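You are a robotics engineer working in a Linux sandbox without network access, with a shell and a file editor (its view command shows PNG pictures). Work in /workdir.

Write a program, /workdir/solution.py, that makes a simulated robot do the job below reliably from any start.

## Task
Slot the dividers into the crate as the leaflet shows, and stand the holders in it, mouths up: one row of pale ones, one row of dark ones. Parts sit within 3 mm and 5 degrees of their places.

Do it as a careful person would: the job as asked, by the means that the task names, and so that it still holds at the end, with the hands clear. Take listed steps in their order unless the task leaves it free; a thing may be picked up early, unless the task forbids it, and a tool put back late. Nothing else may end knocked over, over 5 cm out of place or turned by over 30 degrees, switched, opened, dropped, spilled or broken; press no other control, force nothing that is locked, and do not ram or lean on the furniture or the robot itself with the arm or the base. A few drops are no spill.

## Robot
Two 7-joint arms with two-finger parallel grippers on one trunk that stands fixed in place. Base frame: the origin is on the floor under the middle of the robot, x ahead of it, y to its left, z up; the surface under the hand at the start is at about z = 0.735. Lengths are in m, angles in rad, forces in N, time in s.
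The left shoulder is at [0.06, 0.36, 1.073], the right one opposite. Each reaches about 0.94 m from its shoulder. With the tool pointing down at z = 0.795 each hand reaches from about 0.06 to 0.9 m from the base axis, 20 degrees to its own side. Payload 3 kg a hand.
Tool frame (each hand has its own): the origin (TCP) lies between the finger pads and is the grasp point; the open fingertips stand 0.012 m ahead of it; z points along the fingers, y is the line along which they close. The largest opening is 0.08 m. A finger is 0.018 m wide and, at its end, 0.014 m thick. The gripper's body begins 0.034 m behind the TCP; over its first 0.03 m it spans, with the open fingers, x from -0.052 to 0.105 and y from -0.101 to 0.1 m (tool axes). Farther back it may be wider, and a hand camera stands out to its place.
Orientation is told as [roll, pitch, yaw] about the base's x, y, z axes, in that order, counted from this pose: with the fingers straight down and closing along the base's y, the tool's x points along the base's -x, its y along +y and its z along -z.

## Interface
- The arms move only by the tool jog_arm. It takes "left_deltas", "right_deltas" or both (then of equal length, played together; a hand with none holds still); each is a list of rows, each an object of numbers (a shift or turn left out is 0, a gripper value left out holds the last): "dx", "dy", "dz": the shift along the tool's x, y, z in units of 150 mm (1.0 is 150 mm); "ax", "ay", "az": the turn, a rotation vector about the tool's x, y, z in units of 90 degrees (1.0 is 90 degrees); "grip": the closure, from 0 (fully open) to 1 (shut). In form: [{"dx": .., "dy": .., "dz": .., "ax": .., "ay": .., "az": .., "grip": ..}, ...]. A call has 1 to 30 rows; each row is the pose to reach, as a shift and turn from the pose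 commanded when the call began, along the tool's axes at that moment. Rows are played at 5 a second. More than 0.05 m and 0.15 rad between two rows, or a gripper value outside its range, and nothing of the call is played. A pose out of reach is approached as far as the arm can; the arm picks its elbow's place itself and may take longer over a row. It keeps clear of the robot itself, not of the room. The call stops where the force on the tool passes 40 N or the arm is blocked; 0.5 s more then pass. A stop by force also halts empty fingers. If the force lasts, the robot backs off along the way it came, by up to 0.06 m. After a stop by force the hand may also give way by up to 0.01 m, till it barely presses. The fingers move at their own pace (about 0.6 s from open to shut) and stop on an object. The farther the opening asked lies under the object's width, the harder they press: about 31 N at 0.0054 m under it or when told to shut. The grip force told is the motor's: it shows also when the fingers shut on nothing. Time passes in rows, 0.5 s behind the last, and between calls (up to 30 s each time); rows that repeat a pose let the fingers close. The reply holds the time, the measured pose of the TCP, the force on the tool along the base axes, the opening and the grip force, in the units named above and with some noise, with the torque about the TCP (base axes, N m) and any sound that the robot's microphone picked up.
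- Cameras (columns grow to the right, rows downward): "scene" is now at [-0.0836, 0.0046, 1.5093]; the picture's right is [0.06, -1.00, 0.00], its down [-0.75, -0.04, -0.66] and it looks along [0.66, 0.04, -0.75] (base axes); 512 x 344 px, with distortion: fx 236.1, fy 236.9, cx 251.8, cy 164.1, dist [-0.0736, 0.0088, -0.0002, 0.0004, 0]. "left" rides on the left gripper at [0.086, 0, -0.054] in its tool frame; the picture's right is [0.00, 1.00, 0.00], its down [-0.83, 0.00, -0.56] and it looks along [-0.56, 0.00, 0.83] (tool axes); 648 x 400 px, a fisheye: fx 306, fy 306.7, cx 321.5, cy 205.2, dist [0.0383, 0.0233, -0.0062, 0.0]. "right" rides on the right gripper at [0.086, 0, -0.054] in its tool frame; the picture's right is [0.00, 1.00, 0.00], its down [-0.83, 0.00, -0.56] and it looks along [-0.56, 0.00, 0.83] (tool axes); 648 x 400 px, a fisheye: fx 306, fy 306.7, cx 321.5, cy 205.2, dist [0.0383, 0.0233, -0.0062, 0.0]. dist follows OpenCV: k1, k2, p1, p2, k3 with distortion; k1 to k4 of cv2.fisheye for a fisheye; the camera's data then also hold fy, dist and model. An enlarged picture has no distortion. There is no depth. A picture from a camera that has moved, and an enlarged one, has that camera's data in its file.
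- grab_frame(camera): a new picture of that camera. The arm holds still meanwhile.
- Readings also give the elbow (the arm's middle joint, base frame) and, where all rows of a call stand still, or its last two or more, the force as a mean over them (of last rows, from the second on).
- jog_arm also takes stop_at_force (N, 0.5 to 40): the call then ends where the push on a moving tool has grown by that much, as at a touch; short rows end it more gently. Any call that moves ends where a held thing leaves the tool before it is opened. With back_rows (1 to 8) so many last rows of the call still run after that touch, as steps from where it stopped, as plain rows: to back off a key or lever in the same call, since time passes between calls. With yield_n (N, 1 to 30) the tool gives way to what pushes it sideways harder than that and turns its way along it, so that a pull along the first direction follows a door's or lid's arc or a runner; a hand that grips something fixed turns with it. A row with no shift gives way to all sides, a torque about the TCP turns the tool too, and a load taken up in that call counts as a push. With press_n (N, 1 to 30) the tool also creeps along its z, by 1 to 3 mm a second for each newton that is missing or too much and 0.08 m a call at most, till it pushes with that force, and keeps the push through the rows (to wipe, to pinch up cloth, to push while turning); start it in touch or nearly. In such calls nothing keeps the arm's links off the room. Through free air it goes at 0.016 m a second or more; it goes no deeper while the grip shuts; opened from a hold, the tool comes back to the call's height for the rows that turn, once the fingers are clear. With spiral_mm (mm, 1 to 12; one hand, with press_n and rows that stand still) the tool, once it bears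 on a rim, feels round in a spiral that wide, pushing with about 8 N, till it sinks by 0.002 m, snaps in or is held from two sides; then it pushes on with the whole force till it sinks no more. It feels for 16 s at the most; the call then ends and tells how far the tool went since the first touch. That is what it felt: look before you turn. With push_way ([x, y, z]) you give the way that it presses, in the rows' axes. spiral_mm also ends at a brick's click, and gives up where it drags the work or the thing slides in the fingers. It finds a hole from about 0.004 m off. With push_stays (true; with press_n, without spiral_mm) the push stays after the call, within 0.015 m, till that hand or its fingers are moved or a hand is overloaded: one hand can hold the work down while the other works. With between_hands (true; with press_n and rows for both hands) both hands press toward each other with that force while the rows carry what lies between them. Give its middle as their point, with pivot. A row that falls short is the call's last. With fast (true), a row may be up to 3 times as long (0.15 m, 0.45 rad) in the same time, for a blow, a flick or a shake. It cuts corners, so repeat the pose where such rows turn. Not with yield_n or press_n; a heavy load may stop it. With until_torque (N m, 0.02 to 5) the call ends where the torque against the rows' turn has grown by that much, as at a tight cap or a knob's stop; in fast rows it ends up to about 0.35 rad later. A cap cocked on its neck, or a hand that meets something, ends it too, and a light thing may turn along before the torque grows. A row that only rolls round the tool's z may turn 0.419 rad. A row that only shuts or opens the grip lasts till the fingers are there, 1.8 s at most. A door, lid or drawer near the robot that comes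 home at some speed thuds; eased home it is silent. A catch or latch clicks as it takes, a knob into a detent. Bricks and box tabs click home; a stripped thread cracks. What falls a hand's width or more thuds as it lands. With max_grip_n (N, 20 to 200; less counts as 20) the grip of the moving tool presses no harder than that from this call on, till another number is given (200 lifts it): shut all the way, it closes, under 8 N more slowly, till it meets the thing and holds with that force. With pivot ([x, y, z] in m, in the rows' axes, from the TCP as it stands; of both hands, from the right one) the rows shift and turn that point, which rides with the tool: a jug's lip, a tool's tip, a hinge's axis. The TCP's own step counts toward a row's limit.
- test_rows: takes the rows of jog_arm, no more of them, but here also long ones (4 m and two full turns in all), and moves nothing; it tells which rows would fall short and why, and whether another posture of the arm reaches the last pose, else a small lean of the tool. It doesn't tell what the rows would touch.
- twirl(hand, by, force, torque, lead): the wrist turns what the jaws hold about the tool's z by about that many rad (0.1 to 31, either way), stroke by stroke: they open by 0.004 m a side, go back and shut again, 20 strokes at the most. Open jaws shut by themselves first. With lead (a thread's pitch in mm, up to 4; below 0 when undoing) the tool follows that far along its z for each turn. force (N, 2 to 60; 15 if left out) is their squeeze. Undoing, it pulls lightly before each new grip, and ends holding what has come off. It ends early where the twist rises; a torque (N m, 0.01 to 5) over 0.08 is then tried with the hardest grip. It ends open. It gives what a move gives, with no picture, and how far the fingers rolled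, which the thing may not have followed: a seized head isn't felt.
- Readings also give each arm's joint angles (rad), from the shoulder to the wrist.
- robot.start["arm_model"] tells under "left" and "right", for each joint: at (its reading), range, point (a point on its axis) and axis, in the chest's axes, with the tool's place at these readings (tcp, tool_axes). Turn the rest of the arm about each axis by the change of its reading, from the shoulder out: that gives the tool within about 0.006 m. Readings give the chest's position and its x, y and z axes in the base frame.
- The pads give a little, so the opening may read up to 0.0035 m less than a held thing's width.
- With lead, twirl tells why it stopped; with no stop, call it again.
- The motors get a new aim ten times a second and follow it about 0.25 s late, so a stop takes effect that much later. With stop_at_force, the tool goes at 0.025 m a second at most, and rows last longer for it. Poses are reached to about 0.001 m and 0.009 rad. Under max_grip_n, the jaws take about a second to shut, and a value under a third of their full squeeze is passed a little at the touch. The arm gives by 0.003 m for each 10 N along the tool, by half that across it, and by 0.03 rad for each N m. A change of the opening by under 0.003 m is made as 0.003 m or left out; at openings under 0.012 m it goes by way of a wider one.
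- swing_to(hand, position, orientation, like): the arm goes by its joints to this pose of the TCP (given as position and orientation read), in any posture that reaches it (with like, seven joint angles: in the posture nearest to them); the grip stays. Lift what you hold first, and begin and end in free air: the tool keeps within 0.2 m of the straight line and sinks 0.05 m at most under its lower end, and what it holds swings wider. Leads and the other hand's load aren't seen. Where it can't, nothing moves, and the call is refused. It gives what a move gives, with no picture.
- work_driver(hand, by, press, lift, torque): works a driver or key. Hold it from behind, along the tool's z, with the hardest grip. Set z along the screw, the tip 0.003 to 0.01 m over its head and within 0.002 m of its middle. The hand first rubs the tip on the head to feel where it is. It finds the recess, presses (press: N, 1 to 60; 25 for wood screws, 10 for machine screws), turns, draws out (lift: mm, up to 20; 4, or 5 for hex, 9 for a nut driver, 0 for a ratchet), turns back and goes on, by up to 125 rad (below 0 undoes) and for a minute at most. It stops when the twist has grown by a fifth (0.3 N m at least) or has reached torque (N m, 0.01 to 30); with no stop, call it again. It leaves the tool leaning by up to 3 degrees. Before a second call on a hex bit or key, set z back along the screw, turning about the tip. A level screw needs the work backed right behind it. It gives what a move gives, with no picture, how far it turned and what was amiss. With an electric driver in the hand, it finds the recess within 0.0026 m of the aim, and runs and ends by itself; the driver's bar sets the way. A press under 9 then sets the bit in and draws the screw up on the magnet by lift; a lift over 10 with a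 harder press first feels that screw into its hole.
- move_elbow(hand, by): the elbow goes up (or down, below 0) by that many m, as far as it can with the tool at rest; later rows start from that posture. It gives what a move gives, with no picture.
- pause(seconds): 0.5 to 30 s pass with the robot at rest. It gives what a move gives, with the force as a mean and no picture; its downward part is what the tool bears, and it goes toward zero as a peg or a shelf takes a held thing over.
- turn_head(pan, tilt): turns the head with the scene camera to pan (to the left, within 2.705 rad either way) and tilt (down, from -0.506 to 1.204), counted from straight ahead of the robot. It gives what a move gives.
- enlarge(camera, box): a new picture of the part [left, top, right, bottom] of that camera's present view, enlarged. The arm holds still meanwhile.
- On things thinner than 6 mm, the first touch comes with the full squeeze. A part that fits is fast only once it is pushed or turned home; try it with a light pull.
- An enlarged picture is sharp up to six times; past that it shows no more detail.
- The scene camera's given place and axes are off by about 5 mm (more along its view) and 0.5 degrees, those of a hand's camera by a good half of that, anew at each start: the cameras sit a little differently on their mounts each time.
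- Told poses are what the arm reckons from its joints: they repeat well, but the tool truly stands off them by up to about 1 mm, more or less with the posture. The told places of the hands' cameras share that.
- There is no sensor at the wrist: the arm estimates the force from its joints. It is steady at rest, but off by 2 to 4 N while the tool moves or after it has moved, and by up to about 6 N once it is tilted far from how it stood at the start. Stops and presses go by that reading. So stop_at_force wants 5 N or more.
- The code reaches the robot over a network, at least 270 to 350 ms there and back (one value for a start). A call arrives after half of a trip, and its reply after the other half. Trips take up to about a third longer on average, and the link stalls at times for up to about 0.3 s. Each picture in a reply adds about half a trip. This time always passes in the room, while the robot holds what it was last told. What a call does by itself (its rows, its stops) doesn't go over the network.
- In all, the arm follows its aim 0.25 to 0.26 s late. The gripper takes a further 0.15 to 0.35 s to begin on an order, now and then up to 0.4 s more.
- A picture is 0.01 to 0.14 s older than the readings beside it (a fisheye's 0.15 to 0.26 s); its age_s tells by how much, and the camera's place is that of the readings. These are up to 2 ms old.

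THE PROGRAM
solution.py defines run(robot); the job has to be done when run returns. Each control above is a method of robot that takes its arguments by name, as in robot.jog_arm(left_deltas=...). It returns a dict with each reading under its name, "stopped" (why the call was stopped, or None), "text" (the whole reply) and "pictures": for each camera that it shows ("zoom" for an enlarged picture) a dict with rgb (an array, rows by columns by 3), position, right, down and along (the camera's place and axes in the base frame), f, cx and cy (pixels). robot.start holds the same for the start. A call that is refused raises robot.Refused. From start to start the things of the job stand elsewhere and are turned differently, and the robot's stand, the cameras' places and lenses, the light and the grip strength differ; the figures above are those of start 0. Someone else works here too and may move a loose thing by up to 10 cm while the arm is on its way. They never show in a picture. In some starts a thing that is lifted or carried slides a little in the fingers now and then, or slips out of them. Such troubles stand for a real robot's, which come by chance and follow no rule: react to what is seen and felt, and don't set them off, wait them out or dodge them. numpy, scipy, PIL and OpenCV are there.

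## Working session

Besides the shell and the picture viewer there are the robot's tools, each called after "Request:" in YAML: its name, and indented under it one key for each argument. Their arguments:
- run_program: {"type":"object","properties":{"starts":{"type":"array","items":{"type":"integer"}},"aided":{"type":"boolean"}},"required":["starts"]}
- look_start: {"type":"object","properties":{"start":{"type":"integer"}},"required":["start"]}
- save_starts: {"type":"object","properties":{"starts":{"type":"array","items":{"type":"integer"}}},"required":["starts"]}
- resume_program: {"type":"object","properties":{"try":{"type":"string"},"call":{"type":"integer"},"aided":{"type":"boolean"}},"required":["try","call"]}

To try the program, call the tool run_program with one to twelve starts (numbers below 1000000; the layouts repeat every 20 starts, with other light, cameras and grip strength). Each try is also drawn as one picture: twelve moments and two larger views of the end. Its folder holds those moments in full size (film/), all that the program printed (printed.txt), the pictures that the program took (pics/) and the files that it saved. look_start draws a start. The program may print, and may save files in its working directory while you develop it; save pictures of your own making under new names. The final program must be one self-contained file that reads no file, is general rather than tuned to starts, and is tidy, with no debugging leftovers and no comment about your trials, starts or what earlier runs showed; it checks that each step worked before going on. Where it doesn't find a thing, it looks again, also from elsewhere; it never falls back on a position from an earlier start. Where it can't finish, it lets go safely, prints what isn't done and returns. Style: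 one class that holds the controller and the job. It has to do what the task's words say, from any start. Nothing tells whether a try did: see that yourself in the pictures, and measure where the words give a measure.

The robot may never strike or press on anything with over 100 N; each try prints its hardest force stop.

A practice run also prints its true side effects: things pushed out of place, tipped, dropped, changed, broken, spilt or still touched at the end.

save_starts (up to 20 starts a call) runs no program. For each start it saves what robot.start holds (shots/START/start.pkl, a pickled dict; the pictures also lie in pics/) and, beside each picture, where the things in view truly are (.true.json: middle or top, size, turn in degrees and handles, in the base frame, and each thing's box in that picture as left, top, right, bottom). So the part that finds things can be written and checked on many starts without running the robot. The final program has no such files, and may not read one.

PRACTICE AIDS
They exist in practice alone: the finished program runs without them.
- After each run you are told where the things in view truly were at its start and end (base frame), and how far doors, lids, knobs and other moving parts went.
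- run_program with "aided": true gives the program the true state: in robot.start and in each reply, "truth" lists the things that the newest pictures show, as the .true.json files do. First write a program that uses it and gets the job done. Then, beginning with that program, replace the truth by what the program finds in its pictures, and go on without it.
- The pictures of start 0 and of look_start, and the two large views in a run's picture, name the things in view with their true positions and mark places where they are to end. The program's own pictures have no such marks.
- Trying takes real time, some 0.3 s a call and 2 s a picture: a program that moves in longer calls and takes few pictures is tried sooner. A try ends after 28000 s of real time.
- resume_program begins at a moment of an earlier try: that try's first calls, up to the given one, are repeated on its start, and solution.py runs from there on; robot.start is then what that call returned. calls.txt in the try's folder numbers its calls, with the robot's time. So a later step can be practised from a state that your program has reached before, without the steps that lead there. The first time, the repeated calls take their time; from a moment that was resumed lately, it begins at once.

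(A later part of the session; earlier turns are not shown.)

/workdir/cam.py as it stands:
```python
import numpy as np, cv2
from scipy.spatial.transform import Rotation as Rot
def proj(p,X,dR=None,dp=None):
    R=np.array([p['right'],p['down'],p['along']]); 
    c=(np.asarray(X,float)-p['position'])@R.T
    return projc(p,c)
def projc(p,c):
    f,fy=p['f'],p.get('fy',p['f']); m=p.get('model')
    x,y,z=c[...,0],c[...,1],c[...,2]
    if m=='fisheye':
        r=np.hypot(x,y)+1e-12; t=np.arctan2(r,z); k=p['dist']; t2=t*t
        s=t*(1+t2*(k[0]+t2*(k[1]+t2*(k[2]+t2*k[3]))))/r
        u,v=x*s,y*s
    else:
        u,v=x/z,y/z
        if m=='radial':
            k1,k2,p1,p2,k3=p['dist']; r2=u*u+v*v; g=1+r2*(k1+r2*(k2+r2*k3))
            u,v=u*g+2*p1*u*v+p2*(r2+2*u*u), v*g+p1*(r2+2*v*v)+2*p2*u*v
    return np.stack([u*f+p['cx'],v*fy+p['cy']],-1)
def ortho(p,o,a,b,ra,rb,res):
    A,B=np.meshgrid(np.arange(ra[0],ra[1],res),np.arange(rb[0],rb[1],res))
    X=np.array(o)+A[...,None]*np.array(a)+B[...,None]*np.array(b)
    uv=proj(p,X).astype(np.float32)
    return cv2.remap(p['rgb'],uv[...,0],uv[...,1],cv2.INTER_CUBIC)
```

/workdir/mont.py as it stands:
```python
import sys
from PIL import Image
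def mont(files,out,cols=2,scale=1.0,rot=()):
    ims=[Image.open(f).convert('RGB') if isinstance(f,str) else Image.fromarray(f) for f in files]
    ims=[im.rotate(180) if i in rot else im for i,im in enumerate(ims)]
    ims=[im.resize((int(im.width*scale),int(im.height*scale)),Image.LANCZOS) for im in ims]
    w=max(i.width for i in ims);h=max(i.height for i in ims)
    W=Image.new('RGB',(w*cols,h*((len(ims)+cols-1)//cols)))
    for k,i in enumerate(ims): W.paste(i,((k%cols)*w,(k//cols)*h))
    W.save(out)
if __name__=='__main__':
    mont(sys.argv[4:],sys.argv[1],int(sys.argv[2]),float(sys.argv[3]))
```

View /workdir/tmp/d.png

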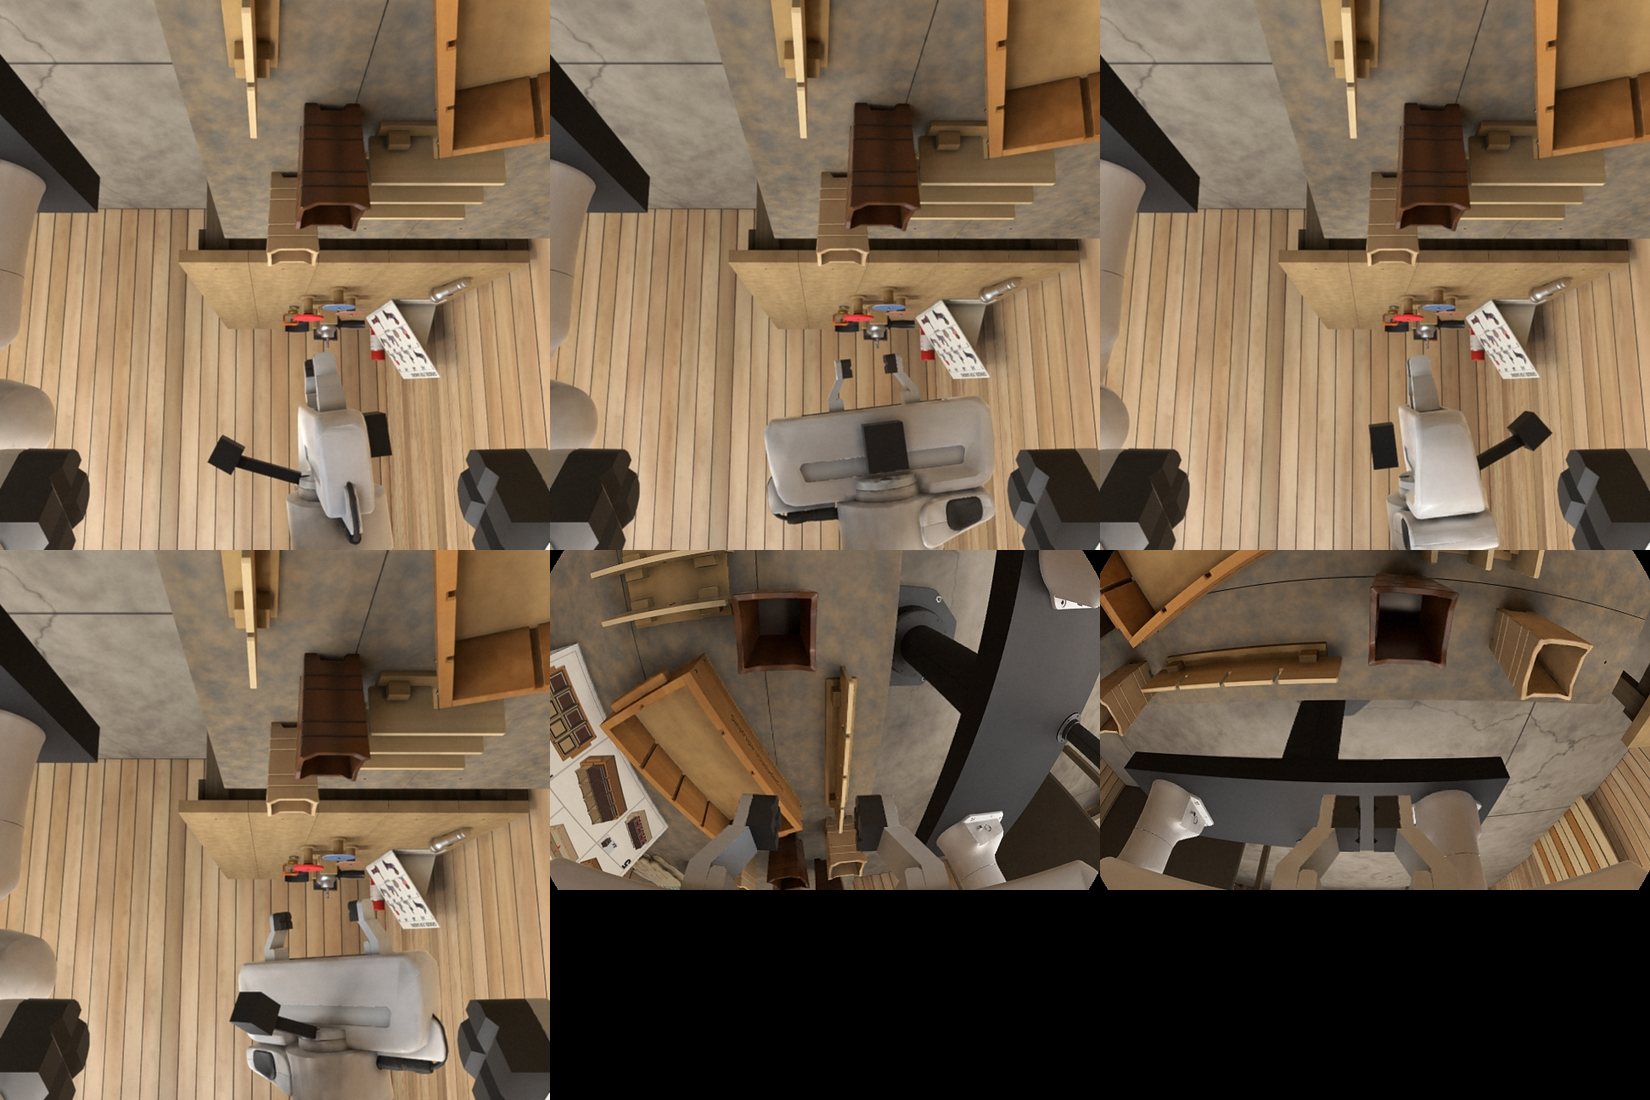

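View /workdir/tmp/e.png

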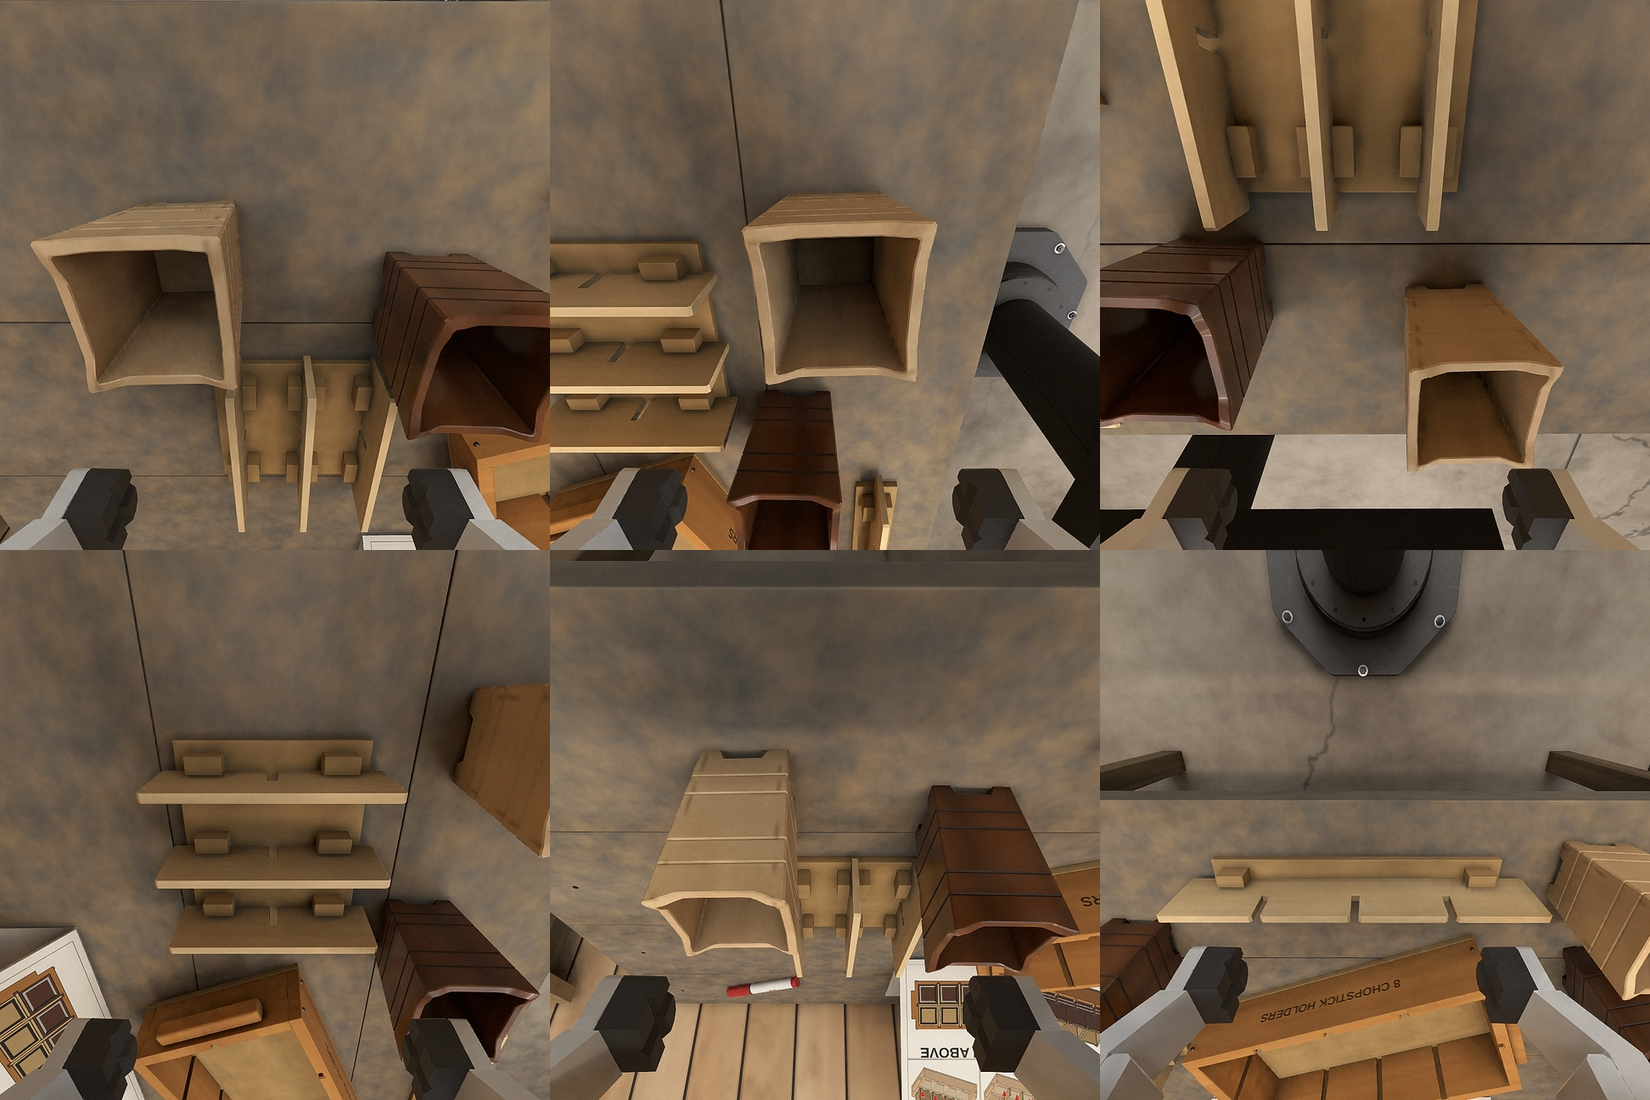

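```bash
cd /workdir; python3 -c "
import pickle,numpy as np
np.set_printoptions(precision=4,suppress=True,linewidth=200)
for s in range(0,20,3):
    st=pickle.load(open(f'shots/{s}/start.pkl','rb'))
    for h in('left','right'):
        p=st['pictures'][h]; A=np.array(st['arm_model'][h]['tool_axes'])
        print(s,h,A@(p['position']-st[h+'_position']),A@p['right'],A@p['along'],p['f'],p['fy'],p['cx'],p['cy'],p['dist'])
    p=st['pictures']['scene'];print('  ',p['position'],p['f'],p['cx'],p['cy'],p['dist'],p['rgb'].shape)
from cam import *
from mont import *
L=pickle.load(open('runs/004_start0/log.pkl','rb'))
g=lambda i:list(L[i][2]['pictures'].values())[0]
def grid(im,ra,rb,res,step=0.01):
    im=im.copy()
    for a in np.arange(np.ceil(ra[0]/step)*step,ra[1],step):
        x=int((a-ra[0])/res); im[::4,x]=(0,255,255) if abs(a)>1e-6 else (255,0,0)
    for b in np.arange(np.ceil(rb[0]/step)*step,rb[1],step):
        y=int((b-rb[0])/res); im[y,::4]=(0,255,255) if abs(b)>1e-6 else (255,0,0)
    return im
t=np.radians(92);a=np.array([np.cos(t),np.sin(t),0]);b=np.array([-np.sin(t),np.cos(t),0])
r=(-0.05,0.05);rz=(-0.135,0.005)
ims=[grid(ortho(g(15),[0.482,-0.383,0.85],a,b,r,r,0.00025),r,r,0.00025)]
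n=b*0.035; d=np.array([0,0,-1.])+b*(-0.006/0.118)
ims.append(grid(ortho(g(21),np.array([0.482,-0.383,0.853])+n,a,d,r,(-0.01,0.13),0.00025),r,(-0.01,0.13),0.00025))
ims.append(grid(ortho(g(19),[0.64,-0.308,0.801],[1,0,0],[0,0,-1],(-0.09,0.09),(-0.01,0.08),0.00025),(-0.09,0.09),(-0.01,0.08),0.00025))
ims.append(grid(ortho(g(23),[0.432,0,0.801],[0,1,0],[0,0,-1],(-0.02,0.16),(-0.01,0.08),0.00025),(-0.02,0.16),(-0.01,0.08),0.00025))
mont(ims,'tmp/f.png',2,1)
"
```

```text
0 left [ 0.0861 -0.0001 -0.0543] [0.0013 1.     0.0001] [-0.5606  0.0006  0.8281] 306.0 306.7 321.5 205.2 [ 0.0383  0.0233 -0.0062  0.    ]
0 right [ 0.086   0.0005 -0.0547] [ 0.0013  1.     -0.0002] [-0.5607  0.0008  0.828 ] 306.0 306.7 321.5 205.2 [ 0.0383  0.0233 -0.0062  0.    ]
   [-0.0836  0.0046  1.5093] 236.1 251.8 164.1 [-0.0736  0.0088 -0.0002  0.0004  0.    ] (344, 512, 3)
3 left [ 0.0862  0.0003 -0.0545] [ 0.0017  1.     -0.0006] [-0.5631  0.0014  0.8263] 306.0 306.7 321.5 205.2 [ 0.0383  0.0233 -0.0062  0.    ]
3 right [ 0.0868 -0.0001 -0.0547] [ 0.0018  1.     -0.0007] [-0.563   0.0016  0.8265] 306.0 306.7 321.5 205.2 [ 0.0383  0.0233 -0.0062  0.    ]
   [-0.0845  0.0141  1.5096] 260.1 251.8 164.1 [-0.0736  0.0088 -0.0002  0.0004  0.    ] (344, 512, 3)
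6 left [ 0.0862 -0.     -0.0545] [ 0.0004  1.     -0.0001] [-0.5628  0.0002  0.8266] 306.0 306.7 321.5 205.2 [ 0.0383  0.0233 -0.0062  0.    ]
6 right [ 0.0867  0.0006 -0.0546] [ 0.0007  1.     -0.0001] [-0.5629  0.0006  0.8266] 306.0 306.7 321.5 205.2 [ 0.0383  0.0233 -0.0062  0.    ]
   [-0.0862  0.0105  1.5063] 256.6 251.8 164.1 [-0.0736  0.0088 -0.0002  0.0004  0.    ] (344, 512, 3)
9 left [ 0.0861  0.     -0.0543] [ 0.0015  1.     -0.0002] [-0.5612  0.001   0.8277] 306.0 306.7 321.5 205.2 [ 0.0383  0.0233 -0.0062  0.    ]
9 right [ 0.0864 -0.0007 -0.0544] [ 0.0014  1.     -0.0003] [-0.5613  0.001   0.8276] 306.0 306.7 321.5 205.2 [ 0.0383  0.0233 -0.0062  0.    ]
   [-0.0886 -0.0013  1.5023] 247.3 251.8 164.1 [-0.0736  0.0088 -0.0002  0.0004  0.    ] (344, 512, 3)
12 left [ 0.0864 -0.     -0.0545] [0.0001 1.     0.0019] [-0.5602 -0.0016  0.8285] 306.0 306.7 321.5 205.2 [ 0.0383  0.0233 -0.0062  0.    ]
12 right [ 0.0865 -0.0005 -0.0543] [0.     1.     0.0016] [-0.5602 -0.0013  0.8283] 306.0 306.7 321.5 205.2 [ 0.0383  0.0233 -0.0062  0.    ]
   [-0.084  -0.0014  1.5084] 251.6 251.8 164.1 [-0.0736  0.0088 -0.0002  0.0004  0.    ] (344, 512, 3)
15 left [ 0.0862 -0.0002 -0.0542] [ 0.0009  1.     -0.0006] [-0.5637  0.001   0.826 ] 306.0 306.7 321.5 205.2 [ 0.0383  0.0233 -0.0062  0.    ]
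15 right [ 0.086  -0.0003 -0.0543] [ 0.0011  1.     -0.0007] [-0.5639  0.0013  0.8259] 306.0 306.7 321.5 205.2 [ 0.0383  0.0233 -0.0062  0.    ]
   [-0.0882  0.017   1.5053] 262.9 251.8 164.1 [-0.0736  0.0088 -0.0002  0.0004  0.    ] (344, 512, 3)
18 left [ 0.086  -0.     -0.0546] [-0.0004  1.      0.0002] [-0.5627 -0.0005  0.8266] 306.0 306.7 321.5 205.2 [ 0.0383  0.0233 -0.0062  0.    ]
18 right [ 0.0859 -0.0003 -0.0545] [-0.0007  1.      0.0001] [-0.5626 -0.0004  0.8267] 306.0 306.7 321.5 205.2 [ 0.0383  0.0233 -0.0062  0.    ]
   [-0.0874  0.0188  1.5068] 249.9 251.8 164.1 [-0.0736  0.0088 -0.0002  0.0004  0.    ] (344, 512, 3)Traceback (most recent call last):
  File "<string>", line 25, in <module>
    ims.append(grid(ortho(g(21),np.array([0.482,-0.383,0.853])+n,a,d,r,(-0.01,0.13),0.00025),r,(-0.01,0.13),0.00025))
               ~~~~^^^^^^^^^^^^^^^^^^^^^^^^^^^^^^^^^^^^^^^^^^^^^^^^^^^^^^^^^^^^^^^^^^^^^^^^^^^^^^^^^^^^^^^^^^^^^^^^^
  File "<string>", line 19, in grid
    y=int((b-rb[0])/res); im[y,::4]=(0,255,255) if abs(b)>1e-6 else (255,0,0)
                          ~~^^^^^^^
IndexError: index 560 is out of bounds for axis 0 with size 560
```

View /workdir/tmp/f.png

```text
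The path /workdir/tmp/f.png does not exist. Please provide a valid path.
```

```bash
cd /workdir; cat >> cam.py <<'E'
def grid(im,ra,rb,res,step=0.01):
    im=im.copy()
    for a in np.arange(np.ceil(ra[0]/step)*step,ra[1]-res,step):
        x=int(round((a-ra[0])/res)); im[::5,x]=(0,255,255) if abs(a)>1e-6 else (255,0,0)
    for b in np.arange(np.ceil(rb[0]/step)*step,rb[1]-res,step):
        y=int(round((b-rb[0])/res)); im[y,::5]=(0,255,255) if abs(b)>1e-6 else (255,0,0)
    return im
def og(p,o,a,b,ra,rb,res=0.00025): return grid(ortho(p,o,a,b,ra,rb,res),ra,rb,res)
E
python3 -c "
import pickle,numpy as np
from cam import *
from mont import *
L=pickle.load(open('runs/004_start0/log.pkl','rb'))
g=lambda i:list(L[i][2]['pictures'].values())[0]
t=np.radians(92);a=np.array([np.cos(t),np.sin(t),0]);b=np.array([-np.sin(t),np.cos(t),0])
r=(-0.05,0.05)
n=b*0.035; d=np.array([0,0,-1.])+b*(-0.006/0.118)
ims=[np.hstack([og(g(15),[0.482,-0.383,0.85],a,b,r,(-0.07,0.07)),og(g(21),np.array([0.482,-0.383,0.853])+n,a,d,r,(-0.01,0.13))[:560]])]
t=np.radians(111);a=np.array([np.cos(t),np.sin(t),0]);b=np.array([-np.sin(t),np.cos(t),0])
ims.append(og(g(1),[0.64,-0.001,0.805],a,b,(-0.18,0.02),(-0.04,0.10)))
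ims.append(og(g(19),[0.64,-0.308,0.801],[1,0,0],[0,0,-1],(-0.09,0.09),(-0.01,0.08)))
ims.append(og(g(23),[0.432,0,0.801],[0,1,0],[0,0,-1],(-0.02,0.16),(-0.01,0.08)))
mont(ims,'tmp/f.png',2,1)
"
```

```text
(no output)
```

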